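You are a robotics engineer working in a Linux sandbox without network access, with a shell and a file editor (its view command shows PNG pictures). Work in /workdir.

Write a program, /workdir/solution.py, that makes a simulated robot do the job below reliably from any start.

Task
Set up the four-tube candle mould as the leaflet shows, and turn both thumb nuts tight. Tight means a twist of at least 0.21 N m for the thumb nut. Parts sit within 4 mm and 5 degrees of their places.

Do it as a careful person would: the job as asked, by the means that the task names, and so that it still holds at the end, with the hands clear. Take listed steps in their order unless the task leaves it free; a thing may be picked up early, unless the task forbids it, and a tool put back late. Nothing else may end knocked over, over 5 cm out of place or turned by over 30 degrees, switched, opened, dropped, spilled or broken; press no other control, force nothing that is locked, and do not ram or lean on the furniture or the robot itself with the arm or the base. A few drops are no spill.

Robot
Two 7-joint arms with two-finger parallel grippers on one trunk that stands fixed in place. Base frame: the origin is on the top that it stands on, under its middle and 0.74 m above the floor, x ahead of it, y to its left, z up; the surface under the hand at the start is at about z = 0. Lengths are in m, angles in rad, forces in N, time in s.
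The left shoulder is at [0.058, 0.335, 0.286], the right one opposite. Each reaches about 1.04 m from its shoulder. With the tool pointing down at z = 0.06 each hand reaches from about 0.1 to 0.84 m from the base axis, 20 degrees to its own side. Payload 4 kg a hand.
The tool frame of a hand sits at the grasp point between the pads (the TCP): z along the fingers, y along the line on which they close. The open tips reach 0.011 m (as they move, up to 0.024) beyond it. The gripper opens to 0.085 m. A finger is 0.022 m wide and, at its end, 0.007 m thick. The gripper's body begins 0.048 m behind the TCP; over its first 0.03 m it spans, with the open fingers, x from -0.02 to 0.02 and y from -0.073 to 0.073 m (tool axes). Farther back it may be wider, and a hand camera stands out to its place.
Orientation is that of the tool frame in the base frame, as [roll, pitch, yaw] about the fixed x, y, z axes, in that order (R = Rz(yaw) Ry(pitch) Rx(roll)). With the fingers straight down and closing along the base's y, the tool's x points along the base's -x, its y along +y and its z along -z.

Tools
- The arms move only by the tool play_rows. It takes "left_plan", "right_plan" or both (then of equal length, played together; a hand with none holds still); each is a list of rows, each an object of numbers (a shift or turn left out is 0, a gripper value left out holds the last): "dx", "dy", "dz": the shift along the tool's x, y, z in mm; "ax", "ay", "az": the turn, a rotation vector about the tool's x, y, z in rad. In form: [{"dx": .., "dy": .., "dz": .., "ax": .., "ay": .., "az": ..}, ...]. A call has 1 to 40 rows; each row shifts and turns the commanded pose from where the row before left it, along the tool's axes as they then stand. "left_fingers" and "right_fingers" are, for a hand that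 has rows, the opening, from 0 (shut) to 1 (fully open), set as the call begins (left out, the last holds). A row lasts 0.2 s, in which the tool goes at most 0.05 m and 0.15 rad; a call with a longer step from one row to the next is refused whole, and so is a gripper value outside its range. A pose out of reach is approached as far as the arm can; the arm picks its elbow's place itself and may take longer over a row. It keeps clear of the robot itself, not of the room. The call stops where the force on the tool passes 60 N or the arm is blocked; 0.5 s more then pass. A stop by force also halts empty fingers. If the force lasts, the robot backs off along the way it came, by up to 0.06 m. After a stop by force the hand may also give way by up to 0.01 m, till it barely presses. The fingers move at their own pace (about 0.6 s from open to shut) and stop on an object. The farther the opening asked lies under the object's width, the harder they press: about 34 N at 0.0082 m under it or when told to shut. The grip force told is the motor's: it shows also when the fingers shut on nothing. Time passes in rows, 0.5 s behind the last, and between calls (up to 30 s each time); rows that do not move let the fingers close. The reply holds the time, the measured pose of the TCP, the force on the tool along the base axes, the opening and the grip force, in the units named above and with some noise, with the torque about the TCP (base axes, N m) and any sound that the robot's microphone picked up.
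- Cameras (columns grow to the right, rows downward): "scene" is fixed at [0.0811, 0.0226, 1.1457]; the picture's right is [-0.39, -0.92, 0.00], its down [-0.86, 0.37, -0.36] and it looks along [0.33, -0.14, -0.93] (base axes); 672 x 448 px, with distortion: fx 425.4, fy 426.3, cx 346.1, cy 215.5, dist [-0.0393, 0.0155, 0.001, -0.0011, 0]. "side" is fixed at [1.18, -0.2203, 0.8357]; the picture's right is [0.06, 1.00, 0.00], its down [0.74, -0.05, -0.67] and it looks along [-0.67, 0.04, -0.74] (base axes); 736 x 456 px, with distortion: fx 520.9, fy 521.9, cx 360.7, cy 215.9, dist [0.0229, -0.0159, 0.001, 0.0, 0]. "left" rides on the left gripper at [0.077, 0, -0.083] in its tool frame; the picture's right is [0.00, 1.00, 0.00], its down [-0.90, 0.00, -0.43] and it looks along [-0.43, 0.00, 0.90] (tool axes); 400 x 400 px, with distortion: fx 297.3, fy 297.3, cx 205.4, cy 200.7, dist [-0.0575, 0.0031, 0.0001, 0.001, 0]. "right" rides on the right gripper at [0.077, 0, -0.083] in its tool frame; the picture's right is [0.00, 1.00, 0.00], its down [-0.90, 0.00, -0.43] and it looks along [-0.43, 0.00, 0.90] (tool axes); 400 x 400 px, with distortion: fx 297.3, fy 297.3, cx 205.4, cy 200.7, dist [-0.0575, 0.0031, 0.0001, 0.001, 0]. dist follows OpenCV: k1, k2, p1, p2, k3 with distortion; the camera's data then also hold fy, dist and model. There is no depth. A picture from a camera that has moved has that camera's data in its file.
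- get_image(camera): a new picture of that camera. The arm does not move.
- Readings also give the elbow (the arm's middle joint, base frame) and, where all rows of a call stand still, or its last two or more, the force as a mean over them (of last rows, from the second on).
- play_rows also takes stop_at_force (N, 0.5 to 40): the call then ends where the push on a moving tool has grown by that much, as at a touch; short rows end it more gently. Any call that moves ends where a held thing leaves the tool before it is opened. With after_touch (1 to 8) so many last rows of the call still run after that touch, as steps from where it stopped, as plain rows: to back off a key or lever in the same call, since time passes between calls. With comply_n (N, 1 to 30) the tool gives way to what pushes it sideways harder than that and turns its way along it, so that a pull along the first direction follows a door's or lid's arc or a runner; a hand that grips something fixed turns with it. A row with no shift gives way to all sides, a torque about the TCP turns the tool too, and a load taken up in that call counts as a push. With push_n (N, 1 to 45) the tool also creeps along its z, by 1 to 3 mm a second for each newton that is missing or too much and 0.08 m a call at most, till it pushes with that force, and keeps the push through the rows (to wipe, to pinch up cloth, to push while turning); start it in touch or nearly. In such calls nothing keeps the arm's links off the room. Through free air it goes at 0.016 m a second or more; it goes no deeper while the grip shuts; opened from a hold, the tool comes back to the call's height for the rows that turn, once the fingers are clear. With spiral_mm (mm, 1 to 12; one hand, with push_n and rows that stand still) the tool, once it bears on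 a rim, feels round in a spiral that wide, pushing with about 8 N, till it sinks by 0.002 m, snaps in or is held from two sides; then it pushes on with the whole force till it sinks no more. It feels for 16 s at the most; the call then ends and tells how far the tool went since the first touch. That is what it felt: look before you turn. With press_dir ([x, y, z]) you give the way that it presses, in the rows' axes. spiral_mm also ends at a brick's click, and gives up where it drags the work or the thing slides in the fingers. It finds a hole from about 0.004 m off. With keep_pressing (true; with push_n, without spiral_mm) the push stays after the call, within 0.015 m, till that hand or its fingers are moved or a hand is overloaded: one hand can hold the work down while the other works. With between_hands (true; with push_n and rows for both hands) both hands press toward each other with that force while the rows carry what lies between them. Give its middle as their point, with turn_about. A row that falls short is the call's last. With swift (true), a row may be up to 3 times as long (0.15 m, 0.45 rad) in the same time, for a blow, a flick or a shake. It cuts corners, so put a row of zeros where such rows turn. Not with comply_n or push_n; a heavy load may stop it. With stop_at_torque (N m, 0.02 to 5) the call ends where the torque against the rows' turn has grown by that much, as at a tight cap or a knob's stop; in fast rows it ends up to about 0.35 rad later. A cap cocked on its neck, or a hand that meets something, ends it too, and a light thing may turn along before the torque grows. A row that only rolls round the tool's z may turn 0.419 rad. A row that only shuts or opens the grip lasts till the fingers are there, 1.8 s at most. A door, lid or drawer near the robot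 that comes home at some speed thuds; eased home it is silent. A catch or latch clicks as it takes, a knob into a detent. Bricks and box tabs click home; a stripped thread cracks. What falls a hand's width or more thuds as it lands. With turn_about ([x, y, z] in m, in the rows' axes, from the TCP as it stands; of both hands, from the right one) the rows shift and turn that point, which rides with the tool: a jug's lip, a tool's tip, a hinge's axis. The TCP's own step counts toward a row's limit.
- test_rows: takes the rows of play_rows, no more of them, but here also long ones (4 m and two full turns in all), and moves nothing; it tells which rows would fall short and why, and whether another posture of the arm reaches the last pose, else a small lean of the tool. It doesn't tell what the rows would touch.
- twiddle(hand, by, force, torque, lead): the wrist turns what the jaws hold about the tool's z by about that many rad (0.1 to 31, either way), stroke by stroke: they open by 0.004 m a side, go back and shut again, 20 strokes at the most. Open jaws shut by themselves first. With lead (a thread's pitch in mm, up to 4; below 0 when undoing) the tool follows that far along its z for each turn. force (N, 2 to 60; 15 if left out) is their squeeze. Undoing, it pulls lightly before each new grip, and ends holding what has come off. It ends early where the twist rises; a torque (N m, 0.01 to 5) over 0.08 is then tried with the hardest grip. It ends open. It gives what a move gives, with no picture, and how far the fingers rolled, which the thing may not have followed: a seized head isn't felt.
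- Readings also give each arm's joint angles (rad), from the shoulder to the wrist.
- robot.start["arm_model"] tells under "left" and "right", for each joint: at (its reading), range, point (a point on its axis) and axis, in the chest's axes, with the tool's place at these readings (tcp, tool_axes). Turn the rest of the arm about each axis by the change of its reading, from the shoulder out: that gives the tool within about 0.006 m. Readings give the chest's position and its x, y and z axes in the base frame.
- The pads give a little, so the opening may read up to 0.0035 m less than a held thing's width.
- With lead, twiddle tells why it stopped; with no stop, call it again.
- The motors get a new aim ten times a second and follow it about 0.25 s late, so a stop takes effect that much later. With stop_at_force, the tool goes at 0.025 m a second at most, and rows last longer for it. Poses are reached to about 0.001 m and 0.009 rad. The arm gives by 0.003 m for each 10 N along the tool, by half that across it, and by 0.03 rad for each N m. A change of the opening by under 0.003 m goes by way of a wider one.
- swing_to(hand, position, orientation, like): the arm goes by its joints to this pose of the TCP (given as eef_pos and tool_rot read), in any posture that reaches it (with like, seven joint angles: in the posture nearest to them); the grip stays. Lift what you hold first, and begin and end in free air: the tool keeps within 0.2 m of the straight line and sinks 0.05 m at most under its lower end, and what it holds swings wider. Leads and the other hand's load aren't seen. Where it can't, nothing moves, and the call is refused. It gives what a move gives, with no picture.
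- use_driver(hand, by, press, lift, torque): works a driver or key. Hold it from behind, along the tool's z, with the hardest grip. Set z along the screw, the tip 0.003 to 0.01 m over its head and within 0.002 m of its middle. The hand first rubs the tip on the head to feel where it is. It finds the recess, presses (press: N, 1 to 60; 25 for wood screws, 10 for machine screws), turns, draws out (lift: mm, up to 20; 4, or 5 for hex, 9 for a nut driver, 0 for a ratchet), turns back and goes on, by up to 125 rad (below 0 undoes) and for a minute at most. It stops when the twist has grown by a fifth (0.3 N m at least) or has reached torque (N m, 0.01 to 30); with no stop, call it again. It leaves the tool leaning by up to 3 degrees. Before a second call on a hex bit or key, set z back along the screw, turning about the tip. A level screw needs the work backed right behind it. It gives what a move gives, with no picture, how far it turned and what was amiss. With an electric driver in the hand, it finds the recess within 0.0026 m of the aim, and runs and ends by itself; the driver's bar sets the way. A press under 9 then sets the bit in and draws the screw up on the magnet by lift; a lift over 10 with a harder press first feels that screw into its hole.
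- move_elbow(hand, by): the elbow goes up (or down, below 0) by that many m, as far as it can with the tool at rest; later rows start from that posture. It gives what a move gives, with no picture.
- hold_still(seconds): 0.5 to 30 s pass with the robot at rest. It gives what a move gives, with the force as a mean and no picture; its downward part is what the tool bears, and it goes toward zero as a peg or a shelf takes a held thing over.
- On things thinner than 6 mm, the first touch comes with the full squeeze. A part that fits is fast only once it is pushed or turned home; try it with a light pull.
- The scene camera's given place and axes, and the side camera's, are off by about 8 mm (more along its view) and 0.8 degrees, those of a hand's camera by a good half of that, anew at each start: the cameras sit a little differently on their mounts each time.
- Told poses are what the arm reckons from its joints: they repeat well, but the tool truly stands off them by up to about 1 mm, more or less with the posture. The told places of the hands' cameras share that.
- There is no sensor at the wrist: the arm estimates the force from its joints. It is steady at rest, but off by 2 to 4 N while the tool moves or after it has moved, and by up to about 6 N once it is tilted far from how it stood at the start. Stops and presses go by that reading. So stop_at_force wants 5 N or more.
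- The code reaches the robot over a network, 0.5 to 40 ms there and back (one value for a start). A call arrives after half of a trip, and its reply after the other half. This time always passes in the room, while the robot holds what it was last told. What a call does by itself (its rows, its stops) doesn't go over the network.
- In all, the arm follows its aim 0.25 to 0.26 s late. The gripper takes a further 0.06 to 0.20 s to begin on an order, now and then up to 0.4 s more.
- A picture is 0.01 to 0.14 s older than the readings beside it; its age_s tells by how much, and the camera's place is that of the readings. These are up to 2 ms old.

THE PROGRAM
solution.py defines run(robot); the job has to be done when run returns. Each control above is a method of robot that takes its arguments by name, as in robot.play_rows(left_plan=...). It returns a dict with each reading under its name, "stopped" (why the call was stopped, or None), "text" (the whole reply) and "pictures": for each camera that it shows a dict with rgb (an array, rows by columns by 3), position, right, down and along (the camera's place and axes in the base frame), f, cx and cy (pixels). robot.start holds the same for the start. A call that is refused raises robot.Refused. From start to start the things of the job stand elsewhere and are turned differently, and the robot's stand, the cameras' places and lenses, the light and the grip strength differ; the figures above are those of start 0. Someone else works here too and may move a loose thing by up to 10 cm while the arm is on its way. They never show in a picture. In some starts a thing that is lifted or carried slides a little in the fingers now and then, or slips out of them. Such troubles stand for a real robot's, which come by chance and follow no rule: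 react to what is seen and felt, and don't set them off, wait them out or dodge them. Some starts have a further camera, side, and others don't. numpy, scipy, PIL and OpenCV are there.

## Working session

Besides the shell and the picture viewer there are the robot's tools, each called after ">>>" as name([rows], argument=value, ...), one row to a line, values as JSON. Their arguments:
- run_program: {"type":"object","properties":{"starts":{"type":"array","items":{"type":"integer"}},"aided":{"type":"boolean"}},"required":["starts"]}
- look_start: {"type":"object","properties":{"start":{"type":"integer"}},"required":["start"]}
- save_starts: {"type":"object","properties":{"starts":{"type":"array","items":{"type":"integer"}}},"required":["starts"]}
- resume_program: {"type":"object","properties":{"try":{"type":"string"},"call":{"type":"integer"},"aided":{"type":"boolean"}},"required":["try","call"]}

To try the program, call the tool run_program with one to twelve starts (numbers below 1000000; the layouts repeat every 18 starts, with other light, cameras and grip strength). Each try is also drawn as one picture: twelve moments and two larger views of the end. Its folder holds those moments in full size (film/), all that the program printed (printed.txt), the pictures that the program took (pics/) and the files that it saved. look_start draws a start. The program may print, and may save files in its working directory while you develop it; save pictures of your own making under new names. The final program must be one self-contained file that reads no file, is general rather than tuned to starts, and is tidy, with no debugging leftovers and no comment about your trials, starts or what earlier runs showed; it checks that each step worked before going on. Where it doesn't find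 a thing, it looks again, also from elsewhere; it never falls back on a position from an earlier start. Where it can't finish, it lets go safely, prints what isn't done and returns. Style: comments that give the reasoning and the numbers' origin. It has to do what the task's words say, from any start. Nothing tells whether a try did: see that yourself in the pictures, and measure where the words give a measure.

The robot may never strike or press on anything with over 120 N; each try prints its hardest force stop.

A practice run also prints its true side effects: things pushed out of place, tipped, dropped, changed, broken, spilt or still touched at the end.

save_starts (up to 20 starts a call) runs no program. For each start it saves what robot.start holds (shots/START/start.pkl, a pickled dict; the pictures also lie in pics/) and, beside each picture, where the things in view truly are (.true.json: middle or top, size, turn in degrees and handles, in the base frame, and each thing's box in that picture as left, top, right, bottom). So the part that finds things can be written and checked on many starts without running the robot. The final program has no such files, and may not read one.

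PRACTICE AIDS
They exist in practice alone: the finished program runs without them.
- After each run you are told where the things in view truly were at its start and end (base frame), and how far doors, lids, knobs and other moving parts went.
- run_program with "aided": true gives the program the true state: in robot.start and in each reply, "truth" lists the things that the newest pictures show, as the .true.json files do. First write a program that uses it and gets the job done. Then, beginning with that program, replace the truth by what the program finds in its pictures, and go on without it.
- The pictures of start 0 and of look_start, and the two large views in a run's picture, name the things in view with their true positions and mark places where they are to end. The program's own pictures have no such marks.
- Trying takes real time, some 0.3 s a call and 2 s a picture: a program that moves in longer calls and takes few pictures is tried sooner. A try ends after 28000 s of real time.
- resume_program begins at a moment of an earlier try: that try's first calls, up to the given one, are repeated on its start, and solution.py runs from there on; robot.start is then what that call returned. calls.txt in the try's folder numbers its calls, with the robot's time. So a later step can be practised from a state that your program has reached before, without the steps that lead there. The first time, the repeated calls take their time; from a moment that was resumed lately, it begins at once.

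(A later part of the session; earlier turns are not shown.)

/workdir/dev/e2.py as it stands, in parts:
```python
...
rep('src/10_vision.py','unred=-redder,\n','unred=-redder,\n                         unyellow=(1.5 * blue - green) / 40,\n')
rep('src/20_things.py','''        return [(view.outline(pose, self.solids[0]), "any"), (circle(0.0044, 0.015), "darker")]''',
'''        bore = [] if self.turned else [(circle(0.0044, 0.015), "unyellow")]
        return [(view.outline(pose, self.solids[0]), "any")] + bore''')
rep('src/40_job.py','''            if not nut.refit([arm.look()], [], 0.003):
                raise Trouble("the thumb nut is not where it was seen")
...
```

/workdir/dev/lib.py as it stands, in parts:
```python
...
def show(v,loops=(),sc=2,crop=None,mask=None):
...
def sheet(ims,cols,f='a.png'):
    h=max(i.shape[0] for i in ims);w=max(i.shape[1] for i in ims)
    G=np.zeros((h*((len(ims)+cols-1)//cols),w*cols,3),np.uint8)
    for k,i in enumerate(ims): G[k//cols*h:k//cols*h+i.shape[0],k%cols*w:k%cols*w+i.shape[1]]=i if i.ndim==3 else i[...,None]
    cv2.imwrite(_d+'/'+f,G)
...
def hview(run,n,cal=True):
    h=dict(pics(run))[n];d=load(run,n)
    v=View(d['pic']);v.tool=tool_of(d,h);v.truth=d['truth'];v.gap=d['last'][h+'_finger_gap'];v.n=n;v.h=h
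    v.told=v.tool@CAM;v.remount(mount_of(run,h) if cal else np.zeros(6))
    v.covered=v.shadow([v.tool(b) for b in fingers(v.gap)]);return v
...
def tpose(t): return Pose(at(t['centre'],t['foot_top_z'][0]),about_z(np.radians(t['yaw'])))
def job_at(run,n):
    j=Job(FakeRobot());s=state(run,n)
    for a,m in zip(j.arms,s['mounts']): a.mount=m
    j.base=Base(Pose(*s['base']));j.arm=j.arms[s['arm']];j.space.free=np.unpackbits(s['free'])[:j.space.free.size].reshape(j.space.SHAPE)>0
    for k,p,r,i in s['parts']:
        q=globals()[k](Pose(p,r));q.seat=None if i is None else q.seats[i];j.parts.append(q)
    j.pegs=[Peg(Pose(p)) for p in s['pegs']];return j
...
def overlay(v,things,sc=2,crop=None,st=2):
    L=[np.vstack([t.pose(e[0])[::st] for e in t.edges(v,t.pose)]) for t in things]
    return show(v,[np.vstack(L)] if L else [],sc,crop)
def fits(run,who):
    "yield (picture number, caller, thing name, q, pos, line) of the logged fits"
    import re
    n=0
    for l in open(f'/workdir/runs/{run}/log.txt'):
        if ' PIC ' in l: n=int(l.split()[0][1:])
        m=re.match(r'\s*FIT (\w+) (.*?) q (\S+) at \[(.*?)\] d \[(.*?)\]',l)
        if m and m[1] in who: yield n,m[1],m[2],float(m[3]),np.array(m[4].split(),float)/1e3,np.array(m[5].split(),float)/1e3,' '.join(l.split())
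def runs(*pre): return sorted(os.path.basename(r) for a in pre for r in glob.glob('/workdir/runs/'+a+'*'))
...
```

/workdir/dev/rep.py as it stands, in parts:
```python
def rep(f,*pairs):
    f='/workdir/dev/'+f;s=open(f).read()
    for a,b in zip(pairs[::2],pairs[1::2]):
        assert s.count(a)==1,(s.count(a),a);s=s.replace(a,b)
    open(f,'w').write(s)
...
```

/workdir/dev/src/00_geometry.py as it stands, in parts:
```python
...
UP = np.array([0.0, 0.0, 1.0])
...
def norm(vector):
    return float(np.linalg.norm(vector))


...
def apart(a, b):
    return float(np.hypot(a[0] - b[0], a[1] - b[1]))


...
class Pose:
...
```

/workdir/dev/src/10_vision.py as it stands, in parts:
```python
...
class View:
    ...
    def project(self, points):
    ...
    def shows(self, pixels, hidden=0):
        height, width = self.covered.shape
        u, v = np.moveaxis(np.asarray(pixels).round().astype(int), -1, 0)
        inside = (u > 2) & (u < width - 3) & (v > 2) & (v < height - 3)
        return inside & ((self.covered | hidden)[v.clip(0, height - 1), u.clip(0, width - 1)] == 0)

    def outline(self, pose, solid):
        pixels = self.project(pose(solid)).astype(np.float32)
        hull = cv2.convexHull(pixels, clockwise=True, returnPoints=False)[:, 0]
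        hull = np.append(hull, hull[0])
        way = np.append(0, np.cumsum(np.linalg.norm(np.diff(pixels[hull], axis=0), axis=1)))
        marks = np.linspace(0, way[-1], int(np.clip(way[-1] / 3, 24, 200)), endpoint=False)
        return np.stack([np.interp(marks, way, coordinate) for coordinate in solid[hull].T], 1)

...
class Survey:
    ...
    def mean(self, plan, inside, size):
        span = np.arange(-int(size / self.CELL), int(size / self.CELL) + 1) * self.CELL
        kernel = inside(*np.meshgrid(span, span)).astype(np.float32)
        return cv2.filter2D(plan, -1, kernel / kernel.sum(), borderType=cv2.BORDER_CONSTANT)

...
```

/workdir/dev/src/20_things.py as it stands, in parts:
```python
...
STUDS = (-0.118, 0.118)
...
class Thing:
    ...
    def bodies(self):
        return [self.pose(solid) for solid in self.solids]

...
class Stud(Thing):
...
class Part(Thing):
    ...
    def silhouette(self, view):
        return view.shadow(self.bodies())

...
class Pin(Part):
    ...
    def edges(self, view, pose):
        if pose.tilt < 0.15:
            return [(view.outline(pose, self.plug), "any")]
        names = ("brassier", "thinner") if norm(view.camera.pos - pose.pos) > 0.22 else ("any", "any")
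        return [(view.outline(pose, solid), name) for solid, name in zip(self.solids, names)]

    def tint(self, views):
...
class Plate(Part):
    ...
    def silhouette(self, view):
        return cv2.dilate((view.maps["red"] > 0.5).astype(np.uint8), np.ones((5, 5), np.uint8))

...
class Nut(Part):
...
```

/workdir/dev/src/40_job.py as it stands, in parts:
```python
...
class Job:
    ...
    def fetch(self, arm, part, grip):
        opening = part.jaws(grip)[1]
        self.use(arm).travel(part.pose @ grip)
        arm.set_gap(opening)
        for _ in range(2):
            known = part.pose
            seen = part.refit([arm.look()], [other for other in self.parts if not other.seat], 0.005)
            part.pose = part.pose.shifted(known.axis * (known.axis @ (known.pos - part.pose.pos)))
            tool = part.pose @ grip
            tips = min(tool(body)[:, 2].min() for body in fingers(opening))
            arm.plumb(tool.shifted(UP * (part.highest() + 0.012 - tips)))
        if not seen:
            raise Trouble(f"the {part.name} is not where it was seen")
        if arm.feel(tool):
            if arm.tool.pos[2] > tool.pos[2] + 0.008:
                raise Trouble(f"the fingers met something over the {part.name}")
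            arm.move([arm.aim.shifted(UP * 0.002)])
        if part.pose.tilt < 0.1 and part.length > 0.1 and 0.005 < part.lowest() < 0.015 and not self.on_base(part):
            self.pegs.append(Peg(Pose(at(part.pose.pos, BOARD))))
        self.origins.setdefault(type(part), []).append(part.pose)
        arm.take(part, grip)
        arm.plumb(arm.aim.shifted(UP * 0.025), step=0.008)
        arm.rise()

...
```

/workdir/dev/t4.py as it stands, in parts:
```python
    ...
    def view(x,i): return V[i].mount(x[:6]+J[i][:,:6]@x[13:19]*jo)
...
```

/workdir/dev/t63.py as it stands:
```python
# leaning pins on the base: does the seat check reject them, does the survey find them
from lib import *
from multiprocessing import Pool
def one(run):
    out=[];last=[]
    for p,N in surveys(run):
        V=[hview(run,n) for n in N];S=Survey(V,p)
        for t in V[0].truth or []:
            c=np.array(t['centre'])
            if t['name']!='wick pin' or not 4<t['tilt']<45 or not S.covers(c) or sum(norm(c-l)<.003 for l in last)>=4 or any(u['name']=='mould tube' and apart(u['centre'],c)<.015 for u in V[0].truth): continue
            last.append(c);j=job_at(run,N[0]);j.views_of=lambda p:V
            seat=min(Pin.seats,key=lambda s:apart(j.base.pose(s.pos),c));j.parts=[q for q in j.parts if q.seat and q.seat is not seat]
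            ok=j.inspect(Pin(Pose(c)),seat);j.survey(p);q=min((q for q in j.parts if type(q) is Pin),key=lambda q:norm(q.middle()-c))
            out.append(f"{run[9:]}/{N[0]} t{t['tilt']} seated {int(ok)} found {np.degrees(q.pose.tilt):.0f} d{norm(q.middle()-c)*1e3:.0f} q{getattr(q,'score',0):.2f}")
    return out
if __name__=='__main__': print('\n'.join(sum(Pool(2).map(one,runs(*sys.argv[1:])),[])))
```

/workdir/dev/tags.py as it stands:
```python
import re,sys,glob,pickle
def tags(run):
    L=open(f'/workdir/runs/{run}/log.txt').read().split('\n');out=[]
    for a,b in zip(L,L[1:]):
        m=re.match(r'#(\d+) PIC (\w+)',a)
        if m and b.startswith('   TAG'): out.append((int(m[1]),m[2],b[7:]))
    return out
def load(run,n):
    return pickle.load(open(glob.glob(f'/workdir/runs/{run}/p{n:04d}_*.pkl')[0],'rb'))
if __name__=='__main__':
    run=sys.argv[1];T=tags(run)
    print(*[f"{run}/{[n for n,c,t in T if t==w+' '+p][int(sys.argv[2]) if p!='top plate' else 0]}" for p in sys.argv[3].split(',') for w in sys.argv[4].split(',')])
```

```bash
cd /workdir/dev; export OMP_NUM_THREADS=1; grep -n "DROP" -A1 ../runs/025_start307/log.txt | cut -c1-60; sed -n '/DROP/,$p' ../runs/025_start307/log.txt | grep -e "^      top plate" -e "<< plan cpu" -e DROP -e hand_over -e "stop_at_force" -e "TROUBLE install" -e "FIT fetch top" -e "fingers': 0.0," | sed -e "s/  */ /g; s/ r \[[^]]*\]//; s/ M \[[^]]*\]//" | cut -c1-150 | head -64
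```

```text
1195:DROP top plate 0.3854746652808261
1196-#664 [1097] play_ r {'right_fingers': 0.778, 'n': 3} p 
--
2156:DROP top plate 0
2157-#973 [1824] play_ r {'right_fingers': 0.778, 'n': 3} p 
DROP top plate 0.3854746652808261
!! TROUBLE install drop
 top plate [434. 36. 0.] tilt 0 q 0.98 err [0.5 0. 0. ] ttilt 0.0 dyaw -0.18
<< plan cpu 0.2 ('right', 'pick tilt 0.00 yaw 0.68 h 0.016')
 FIT fetch top plate q 0.97 at [434.1 35.6 0. ] d [-0.4 -0.4 0. ] tilt 0.0 err [ 0.1 -0.4 0. ] ttilt 0.0 dyaw -0.20
 FIT fetch top plate q 0.84 at [434. 35.9 0. ] d [-0.1 0.3 0. ] tilt 0.0 err [ 0. -0.1 0. ] ttilt 0.0 dyaw -0.05
#686 [1136] play_ r {'stop_at_force': 7, 'n': 6} p [434.4 36. 23.9] F [ 0.2 -0.8 0. ] g 72.9 0.2 stopped in row 6 (right hand): the force on the tool 
#688 [1138] play_ r {'right_fingers': 0.0, 'n': 3} p [434.1 35.9 25.2] F [-1.2 2.3 -1.2] g 52.1 30.6
!! TROUBLE install the top plate is not between the fingers
 top plate [433. 38. 0.] tilt 0 q 0.98 err [ 0.2 -0.2 0. ] ttilt 0.0 dyaw -0.10
<< plan cpu 0.2 ('left', 'pick tilt 0.00 yaw 0.68 h 0.016')
 FIT fetch top plate q 0.97 at [433.4 37.7 -0. ] d [ 0.2 -0.1 -0. ] tilt 0.0 err [ 0.4 -0.3 -0. ] ttilt 0.0 dyaw -0.17
 FIT fetch top plate q 0.86 at [433.8 37.9 -0. ] d [ 0.4 0.1 -0. ] tilt 0.0 err [ 0.8 -0.1 -0. ] ttilt 0.0 dyaw -0.16
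#714 [1188] play_ l {'stop_at_force': 7, 'n': 6} p [434.3 37.2 24.4] F [ 1.2 -2.9 3.5] g 72.0 0.0 stopped in row 6 (left hand): the force on the tool 
!! TROUBLE install the fingers met something over the top plate
 top plate [433. 38. 1.] tilt 1 q 0.97 err [ 0.4 -0.2 0.9] ttilt 0.0 dyaw -0.13
 top plate [433. 38. 1.] tilt 0 q 0.97 err [ 0.1 -0.2 0.6] ttilt 0.0 dyaw -0.14
 top plate [433. 38. 1.] tilt 0 q 0.97 err [ 0.1 -0.2 0.6] ttilt 0.0 dyaw -0.14
 top plate [433. 38. 1.] tilt 0 q 0.97 err [ 0.1 -0.2 0.6] ttilt 0.0 dyaw -0.14
 top plate [434. 38. 2.] tilt 3 q 0.97 err [ 1. -0.2 1.6] ttilt 0.0 dyaw -0.15
 top plate [433. 38. 1.] tilt 1 q 0.97 err [ 0.3 -0.3 0.5] ttilt 0.0 dyaw -0.13
 top plate [434. 38. 1.] tilt 2 q 0.96 err [ 1.1 -0.3 1.5] ttilt 0.0 dyaw -0.05
 top plate [434. 38. 1.] tilt 2 q 0.96 err [ 1.1 -0.3 1.5] ttilt 0.0 dyaw -0.05
 top plate [433. 38. 0.] tilt 0 q 0.93 err [ 0.2 -0.5 0. ] ttilt 0.0 dyaw -0.09
 top plate [433. 38. 0.] tilt 0 q 0.93 err [ 0.2 -0.5 0. ] ttilt 0.0 dyaw -0.09
 top plate [433. 38. 0.] tilt 0 q 0.93 err [ 0.2 -0.5 0. ] ttilt 0.0 dyaw -0.09
 top plate [433. 38. 0.] tilt 0 q 0.93 err [ 0.2 -0.5 0. ] ttilt 0.0 dyaw -0.09
 top plate [433. 38. 0.] tilt 0 q 0.93 err [ 0.2 -0.5 0. ] ttilt 0.0 dyaw -0.09
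 top plate [433. 38. 0.] tilt 0 q 0.93 err [ 0.2 -0.5 0. ] ttilt 0.0 dyaw -0.09
 top plate [433. 38. 0.] tilt 0 q 0.93 err [ 0.2 -0.5 0. ] ttilt 0.0 dyaw -0.09
<< plan cpu 0.2 ('left', 'pick tilt 0.00 yaw -2.46 h 0.016')
 FIT fetch top plate q 0.97 at [433.7 38. -0. ] d [ 0.5 0.5 -0. ] tilt 0.0 err [ 0.7 0. -0. ] ttilt 0.0 dyaw -0.11
 FIT fetch top plate q 0.86 at [433.6 37.9 -0. ] d [-0.1 -0.1 -0. ] tilt 0.0 err [ 0.6 -0.1 -0. ] ttilt 0.0 dyaw -0.12
#836 [1484] play_ l {'stop_at_force': 7, 'n': 6} p [433.9 37.3 24.2] F [ 0.2 -2. 2. ] g 72.5 0.4 stopped in row 6 (left hand): the force on the tool c
!! TROUBLE install the fingers met something over the top plate
 top plate [433. 38. 1.] tilt 2 q 0.97 err [ 0.6 -0. 0.8] ttilt 0.0 dyaw -0.13
 top plate [433. 38. 0.] tilt 1 q 0.97 err [-0. -0.1 0.4] ttilt 0.0 dyaw -0.09
 top plate [433. 38. 0.] tilt 1 q 0.97 err [-0. -0.1 0.4] ttilt 0.0 dyaw -0.09
 top plate [433. 38. 0.] tilt 1 q 0.97 err [-0. -0.1 0.4] ttilt 0.0 dyaw -0.09
 top plate [434. 38. 2.] tilt 3 q 0.97 err [ 1. -0.3 1.7] ttilt 0.0 dyaw -0.17
 top plate [433. 38. 0.] tilt 1 q 0.97 err [0.4 0. 0.4] ttilt 0.0 dyaw -0.15
 top plate [434. 38. 0.] tilt 1 q 0.95 err [ 0.8 -0. 0.4] ttilt 0.0 dyaw -0.11
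 top plate [434. 38. 0.] tilt 1 q 0.95 err [ 0.8 -0. 0.4] ttilt 0.0 dyaw -0.11
 top plate [434. 38. 0.] tilt 1 q 0.95 err [ 0.8 -0. 0.4] ttilt 0.0 dyaw -0.11
 top plate [433. 37. 1.] tilt 0 q 0.93 err [-0.1 -0.6 0.9] ttilt 0.0 dyaw -0.13
 top plate [433. 37. 1.] tilt 0 q 0.93 err [-0.1 -0.6 0.9] ttilt 0.0 dyaw -0.13
 top plate [433. 37. 1.] tilt 0 q 0.93 err [-0.1 -0.6 0.9] ttilt 0.0 dyaw -0.13
 top plate [433. 37. 1.] tilt 0 q 0.93 err [-0.1 -0.6 0.9] ttilt 0.0 dyaw -0.13
 top plate [433. 37. 1.] tilt 0 q 0.93 err [-0.1 -0.6 0.9] ttilt 0.0 dyaw -0.13
 top plate [433. 37. 1.] tilt 0 q 0.93 err [-0.1 -0.6 0.9] ttilt 0.0 dyaw -0.13
 top plate [433. 37. 1.] tilt 0 q 0.93 err [-0.1 -0.6 0.9] ttilt 0.0 dyaw -0.13
<< plan cpu 0.2 ('right', 'pick tilt 0.01 yaw 0.68 h 0.015')
 FIT fetch top plate q 0.97 at [433.6 37.1 0.9] d [ 0.7 -0.3 -0. ] tilt 0.4 err [ 0.6 -0.9 0.9] ttilt 0.0 dyaw -0.12
 FIT fetch top plate q 0.78 at [433. 37.1 0.9] d [-0.5 -0. -0. ] tilt 0.4 err [ 0.1 -0.9 0.9] ttilt 0.0 dyaw -0.36
#966 [1816] play_ r {'stop_at_force': 7, 'n': 7} p [432.1 37.5 23.8] F [-2.4 -0.1 -0.8] g 72.5 0.2 stopped in row 7 (right hand): the force on the too
#968 [1818] play_ r {'right_fingers': 0.0, 'n': 3} p [432.5 37.2 25.6] F [-1.3 0.9 -2.9] g 52.1 30.4
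DROP top plate 0
!! TROUBLE install drop
 top plate [434. 39. 0.] tilt 0 q 0.98 err [0.3 0. 0. ] ttilt 0.0 dyaw -0.40
 top plate [435. 39. 3.] tilt 4 q 0.96 err [0.1 0.4 2.9] ttilt 0.0 dyaw -0.42
 top plate [435. 39. 3.] tilt 4 q 0.96 err [0.1 0.4 2.9] ttilt 0.0 dyaw -0.42
 top plate [435. 39. 3.] tilt 4 q 0.96 err [0.1 0.4 2.9] ttilt 0.0 dyaw -0.42
 top plate [435. 39. 2.] tilt 3 q 0.97 err [ 1.1 -0.3 2.2] ttilt 0.0 dyaw -0.51
 top plate [434. 39. 0.] tilt 1 q 0.97 err [ 0.5 -0.2 0.5] ttilt 0.0 dyaw -0.44
```

```bash
cd /workdir/dev; export OMP_NUM_THREADS=1; python - <<'E'
from rep import *
rep('src/20_things.py','''        if pose.tilt < 0.15:
            return [(view.outline(pose, self.plug), "any")]
        names = ("brassier", "thinner") if norm(view.camera.pos - pose.pos) > 0.22 else ("any", "any")
        return [(view.outline(pose, solid), name) for solid, name in zip(self.solids, names)]
''','''        far = norm(view.camera.pos - pose.pos) > 0.22
        edges = [(view.outline(pose, self.plug), "brassier" if far and pose.tilt > 0.5 else "any")]
        if pose.tilt > 0.15:
            edges.append((view.outline(pose, self.solids[1]), "thinner" if far else "any"))
        return edges
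''')
rep('src/40_job.py','if arm.tool.pos[2] > tool.pos[2] + 0.008:','if arm.tool.pos[2] > tool.pos[2] + part.under + 0.01:')
E
python t63.py 025 | grep -v "312/1"; ./sg 025_start307 688 695; grep -B12 "TROUBLE examine" ../runs/025_start316/log.txt | grep -v swing | cut -c1-110 | tail -8;  grep "thumb nut \[" ../runs/025_start316/log.txt | tail -4
```

```text
303/228 t21 seated 0 found 21 d1 q0.63
303/246 t21 seated 0 found 21 d1 q0.66
303/272 t21 seated 0 found 20 d1 q0.56
303/296 t21 seated 0 found 21 d0 q0.62
307/229 t15 seated 0 found 15 d4 q0.69
307/285 t15 seated 0 found 15 d1 q0.73
312/285 t24 seated 0 found 25 d3 q0.71
312/303 t24 seated 0 found 25 d3 q0.73
312/327 t24 seated 0 found 26 d4 q0.66
312/351 t24 seated 0 found 25 d3 q0.65
312/466 t22 seated 0 found 22 d1 q0.61
312/484 t22 seated 0 found 23 d2 q0.75
312/511 t22 seated 0 found 22 d1 q0.72
312/517 t22 seated 0 found 22 d2 q0.68
314/225 t23 seated 0 found 23 d1 q0.72
314/243 t23 seated 0 found 23 d1 q0.76
314/269 t23 seated 0 found 23 d1 q0.68
314/293 t23 seated 0 found 23 d1 q0.69
316/229 t22 seated 0 found 21 d1 q0.64
316/247 t22 seated 0 found 21 d1 q0.70
316/271 t22 seated 0 found 21 d1 q0.57
316/295 t22 seated 0 found 21 d2 q0.58
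#688 [1138] r {f: 0.0, n: 3} p [434.1 35.9 25.2] g 52.1 30.6
#689 [1139] r {n: 1} p [434.1 35.9 25.2] g 52.1 30.4
#690 [1141] r {n: 5} p [434. 36.1 48.9] g 0.0 17.2 STOP: the held thing left the tool
!! TROUBLE fetch the top plate is not between the fingers
!! TROUBLE install the top plate is not between the fingers
>> recover top plate 
>> let_go
#691 [1144] r {f: 0.165, n: 3} p [433.9 36.1 50.] g 14.1 0.0
#692 [1146] r {n: 8} p [434.3 35.7 221.] g 14.1 0.0
>> survey [0.434 0.036 0.033]
#693 [1148] swing r {} p [346.8 62.4 346.4] g 14.1 0.0
#694 [1149] r {f: 1.0, n: 3} p [346.9 62.4 346.2] g 85.3 0.0
#857 [1509] play_ l {'left_fingers': 0.541, 'n': 3} p [163.9 288.3 220.7] r [ 3.137  0.651 -0.393] F [ 2.5 -0.
#858 [1510] play_ l {'n': 7} p [163.8 287.7  70.8] r [ 3.142  0.653 -0.389] F [ 3.3 -0.3 -0.9] M [0.26 0.42 0.
#859 PIC left
   FIT confirm thumb nut q 0.32 at [160.3 292.7  17.4] d [0.7 4.2 6.8] tilt 24.1 err [19.7 51.3  7.2] ttilt 1.
   FIT confirm thumb nut q 0.38 at [154.6 303.5  25.4] d [ 4.5 12.   0.2] tilt 144.3 err [19.5 57.2  2.3] ttil
   FIT confirm thumb nut q 0.38 at [154.5 295.3  29.6] d [-5.4  0.6  4.4] tilt 143.5 err [19.4 48.9  6.6] ttil
   FIT confirm thumb nut q 0.40 at [152.7 299.6  26.2] d [-1.2  3.   1. ] tilt 144.2 err [17.5 53.3  3.1] ttil
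!! TROUBLE examine it is not clear how the thumb nut lies
      thumb nut [132. 226.  10.] tilt 3 q 0.92 err [0.8 0.7 0. ] ttilt 0.0 z 17 yaw 60
      thumb nut [221. 306.   9.] tilt 0 q 0.91 err [ 0.3  0.1 -0.5] ttilt 0.0 z 17 yaw 79
      thumb nut [132. 226.  10.] tilt 3 q 0.92 err [0.8 0.7 0. ] ttilt 0.0 z 17 yaw 60
      thumb nut [221. 306.   9.] tilt 0 q 0.91 err [ 0.3  0.1 -0.5] ttilt 0.0 z 17 yaw 79
```

```bash
cd /workdir/dev; export OMP_NUM_THREADS=1; n=$(grep -B3 "TROUBLE insert the thumb" ../runs/025_start301/log.txt | grep "^#" | tail -1 | cut -d' ' -f1 | tr -d '#'); ./sg 025_start301 $((n-72)) $((n-38)) 140; grep -B30 "TROUBLE insert the thumb" ../runs/025_start301/log.txt | grep stop_at | sed 's/.* p \[/[/; s/ r .*//' | tr '\n' ' '
```

```text
#762 [1440] swing r {} p [278.7 401.5 221.5] g 46.1 0.0
#763 [1441] r {f: 0.541, n: 3} p [278.6 401.6 221.1] g 46.1 0.0
 FIT fetch thumb nut q 0.89 at [278.2 406.8 9.] d [-0.3 -0.1 -0.] tilt 0.0 err [0.2 -0.2 -0.5] ttilt 0.0 z 17 yaw 95
#765 [1443] r {n: 7} p [278.4 401.1 59.7] g 46.1 0.2
 FIT fetch thumb nut q 0.75 at [278.1 406.7 9.] d [-0.1 -0.1 0.] tilt 0.0 err [0.1 -0.3 -0.5] ttilt 0.0 z 17 yaw 95
#767 [1444] r {n: 2} p [278.4 401.2 58.8] g 46.1 0.1
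#768 [1446] r {sf: 7, n: 5} p [278.2 401.4 35.4] g 46.1 0.1
#769 [1448] r {f: 0.0, n: 3} p [278.4 401.5 36.4] g 30.1 26.8
#770 [1448] r {n: 1} p [278.4 401.4 36.4] g 30.1 26.9
#771 [1450] r {n: 5} p [277.8 401.2 61.2] g 30.1 26.7
#772 [1452] r {n: 7} p [277.8 400.7 221.5] g 30.1 27.1
>> insert right thumb nut 
 FIT refit_held thumb nut q 0.32 at [277.7 406. 194.1] d [0. 0. 0.] tilt 0.2 err [-0.3 -0.1 -0.4] ttilt 0.0 z 202 yaw 95
 FIT refit_held thumb nut q 0.36 at [277.7 406. 194.1] d [0. 0. 0.] tilt 0.2 err [-0.3 -0.1 -0.4] ttilt 0.0 z 202 yaw 95
#774 [1455] swing r {} p [436.3 114. 222.2] g 30.1 26.5
 FIT refit_held thumb nut q 0.62 at [438.5 118.8 193.8] d [-0. -0. -1.1] tilt 0.2 err [-0.5 -0.2 -0.7] ttilt 0.0 z 202 yaw 70
 FIT refit_held thumb nut q 0.68 at [438.6 119.1 194.8] d [0.1 0.4 -0.] tilt 0.2 err [-0.4 0.1 0.3] ttilt 0.0 z 202 yaw 70
 FIT take_aim stud q 0.48 at [436.7 124.5 -0.] d [-1.5 5.8 -0.] tilt 0.0 
#776 [1456] r {n: 1} p [434.7 119.4 222.] g 30.1 26.9
#777 [1457] r {sf: 7, n: 5} p [434.2 119.3 198.8] g 30.1 27.4
 FIT refit_held thumb nut q 0.70 at [436.5 124.4 171.2] d [-0. 0. -0.3] tilt 0.2 err [-0.5 0.4 -0.3] ttilt 0.0 z 179 yaw 70
 FIT refit_held thumb nut q 0.71 at [436.5 124.5 171.4] d [0. 0.1 0.] tilt 0.2 err [-0.5 0.5 -0.1] ttilt 0.0 z 179 yaw 70
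 FIT take_aim stud q 0.00 at [436.7 124.5 0.] d [0. 0. 0.] tilt 0.0 
#779 [1458] r {n: 1} p [434.2 119.2 198.8] g 30.1 26.7
#780 [1459] r {sf: 7, n: 8} p [434.2 119.4 191.1] g 29.4 26.4 STOP
#781 [1460] r {n: 1} p [434. 119.1 199.7] g 29.4 27.2
 FIT refit_held thumb nut q 0.71 at [436.3 124.1 172.] d [-0. -0. -0.3] tilt 0.2 err [0.3 0.2 -0.5] ttilt 3.0 z 180 yaw 70
 FIT refit_held thumb nut q 0.72 at [436.3 124.2 172.3] d [0. 0.1 -0.] tilt 0.2 err [0.3 0.2 -0.2] ttilt 3.0 z 180 yaw 70
 FIT take_aim stud q 0.30 at [436.7 124.5 0.] d [0. 0. 0.] tilt 0.0 
#783 [1461] r {n: 1} p [433.9 119.1 199.4] g 29.4 27.4
#784 [1462] r {sf: 7, n: 8} p [434.7 119.3 190.2] g 28.8 26.8 STOP
#785 [1463] r {n: 1} p [433.7 119.2 199.2] g 28.8 26.7
#786 [1464] r {n: 1} p [433.6 120.2 199.1] g 28.8 27.0
#787 [1465] r {sf: 7, n: 8} p [434.4 120.9 188.6] g 28.8 27.2 STOP
#788 [1466] r {n: 1} p [432.6 120.1 196.2] g 28.8 26.7
#789 [1467] r {n: 1} p [432.6 118.1 196.5] g 28.8 27.1
#790 [1468] r {sf: 7, n: 7} p [432.4 119.4 189.9] g 28.8 26.8 STOP
#791 [1469] r {n: 1} p [431.9 119.4 197.] g 28.8 26.9
#792 [1470] r {n: 1} p [432.7 117.4 197.8] g 28.8 26.1
#793 [1471] r {sf: 7, n: 8} p [434.7 117.9 188.8] g 28.8 26.9 STOP
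#794 [1472] r {n: 1} p [432.9 117.8 196.4] g 28.8 26.5
#795 [1472] r {n: 1} p [433.2 117.7 197.1] g 28.8 27.0
#796 [1474] r {sf: 7, n: 7} p [434.4 117.6 189.3] g 28.8 26.5 STOP
[432.3 120.9 189.3] [432.  118.8 190.3] [430.6 117.8 190.9] [431.2 116.9 191.1] [435.8 114.9 183.5] [436.  114.9 183.9] [435.8 116.6 187.2] [435.7 119.  188.1] [435.5 119.  188. ] [434.5 121.4 188. ] 
```

```bash
cd /workdir/dev; export OMP_NUM_THREADS=1; python - <<'E'
from lib import *
for name in ('stud','row of tubes'):
    R=[(q,norm(d)*1e3,r[9:],n) for r in runs('023','024','025') for n,w,nm,q,p,d,l in fits(r,['take_aim']) if nm==name and q>0.1]
    print(name,' '.join('%.2f/%.1f'%r[:2] for r in sorted(R)))
v=hview('025_start301',775);j=job_at('025_start301',775);s=Stud(Pose([.4367,.1245,0]));s2=Stud(Pose([.4378,.1182,0]))
sheet([show(v,[],1),overlay(v,[s],4,(v.project(s2.pose(UP*.15)),50)),overlay(v,[s2],4,(v.project(s2.pose(UP*.15)),50))],3)
E
```

```text
stud 0.30/0.0 0.48/6.0 0.53/3.7 0.60/0.9 0.69/0.5 0.70/0.8 0.71/0.2 0.72/1.1 0.73/2.1 0.74/0.3 0.75/2.5 0.76/1.4 0.77/0.6 0.78/0.5 0.78/1.7 0.80/0.3 0.80/0.5 0.80/0.9 0.80/2.7 0.81/0.1 0.82/0.1 0.82/1.6 0.83/0.4 0.83/0.6 0.83/1.7 0.84/0.4 0.84/0.5 0.84/0.8 0.84/1.8 0.84/2.6 0.85/0.1 0.85/0.2 0.85/0.8 0.85/0.9 0.85/1.5 0.87/0.3 0.87/0.4 0.88/0.3 0.89/0.6 0.89/2.1 0.90/0.7 0.91/0.1 0.91/0.2 0.91/0.3 0.92/0.4 0.92/1.0 0.94/0.3 0.94/1.4 0.95/0.4 0.97/0.1
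row of tubes 0.58/0.4 0.64/0.1 0.65/0.1 0.66/2.4 0.67/0.4 0.67/1.3 0.68/1.2 0.69/0.4 0.73/0.8 0.73/2.0 0.73/2.1 0.74/1.3 0.75/0.7 0.76/0.5 0.77/0.7 0.78/1.8 0.79/0.2 0.81/1.0 0.83/0.6 0.84/0.6 0.87/0.8 0.87/0.8 0.88/0.5 0.89/0.1 0.89/1.4 0.90/0.5 0.91/0.5
```

View /workdir/dev/a.png

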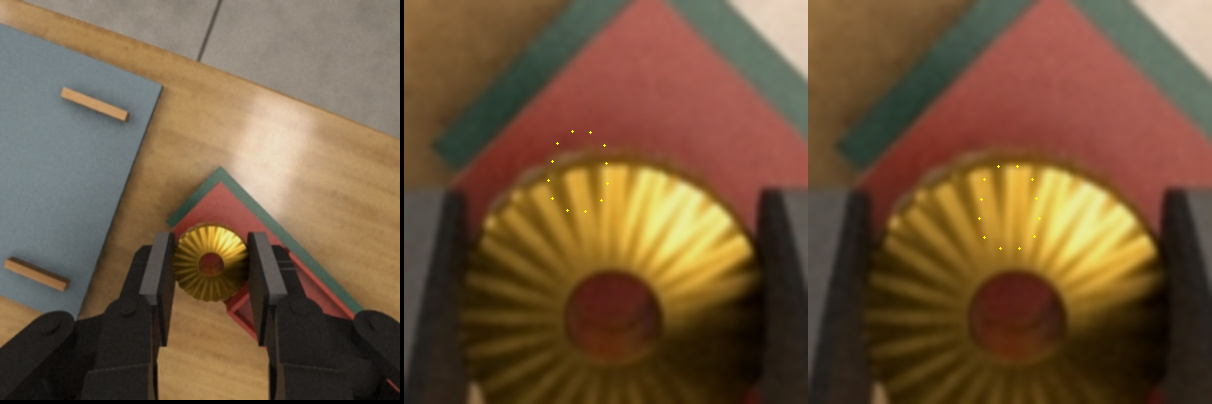

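```bash
cd /workdir/dev; export OMP_NUM_THREADS=1; python - <<'E'
from lib import *
R=[]
for r in runs('023','024','025'):
    held=None
    for n,w,nm,q,p,d,l in fits(r,['take_aim','refit_held','check_hold']):
        if nm=='thumb nut': held=p
        if nm=='stud':
            v=hview(r,n);v.covered|=Nut(Pose(held)).silhouette(v);s=Stud(Pose(p-d));sh=v.shows(v.project(s.bodies()[0])).mean()
            b=[t for t in v.truth or [] if t['name']=='mould base']
            e=min(apart(tpose(b[0])([x,0,0]),p) for x in STUDS)*1e3 if b else -1
            if q>0.1 or sh>.05: R.append((sh,q,norm(d)*1e3,e))
print(' '.join('%.2f:q%.2f,d%.1f,e%.1f'%r for r in sorted(R)[:30]))
E
```

```text
0.00:q0.30,d0.0,e6.3 0.00:q0.48,d6.0,e6.3 0.24:q0.94,d1.4,e1.5 0.26:q0.78,d1.7,e2.7 0.28:q0.73,d2.1,e3.0 0.33:q0.89,d2.1,e1.0 0.35:q0.95,d0.4,e0.7 0.43:q0.83,d0.6,e1.9 0.53:q0.91,d0.1,e0.4 0.57:q0.94,d0.3,e1.1 0.58:q0.97,d0.1,e1.0 0.62:q0.83,d0.4,e0.3 0.73:q0.85,d0.1,e1.8 0.74:q0.87,d0.3,e0.9 0.78:q0.70,d0.8,e1.1 0.78:q0.80,d0.3,e1.7 0.78:q0.84,d0.5,e0.2 0.79:q0.82,d0.1,e1.5 0.80:q0.81,d0.1,e0.8 0.83:q0.85,d0.2,e1.1 0.86:q0.69,d0.5,e1.5 0.87:q0.53,d3.7,e4.7 0.88:q0.78,d0.5,e0.5 0.89:q0.85,d0.8,e0.2 0.89:q0.77,d0.6,e1.8 0.91:q0.84,d0.4,e0.0 1.00:q0.60,d0.9,e1.3 1.00:q0.71,d0.2,e1.2 1.00:q0.72,d1.1,e1.1 1.00:q0.74,d0.3,e0.5
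```

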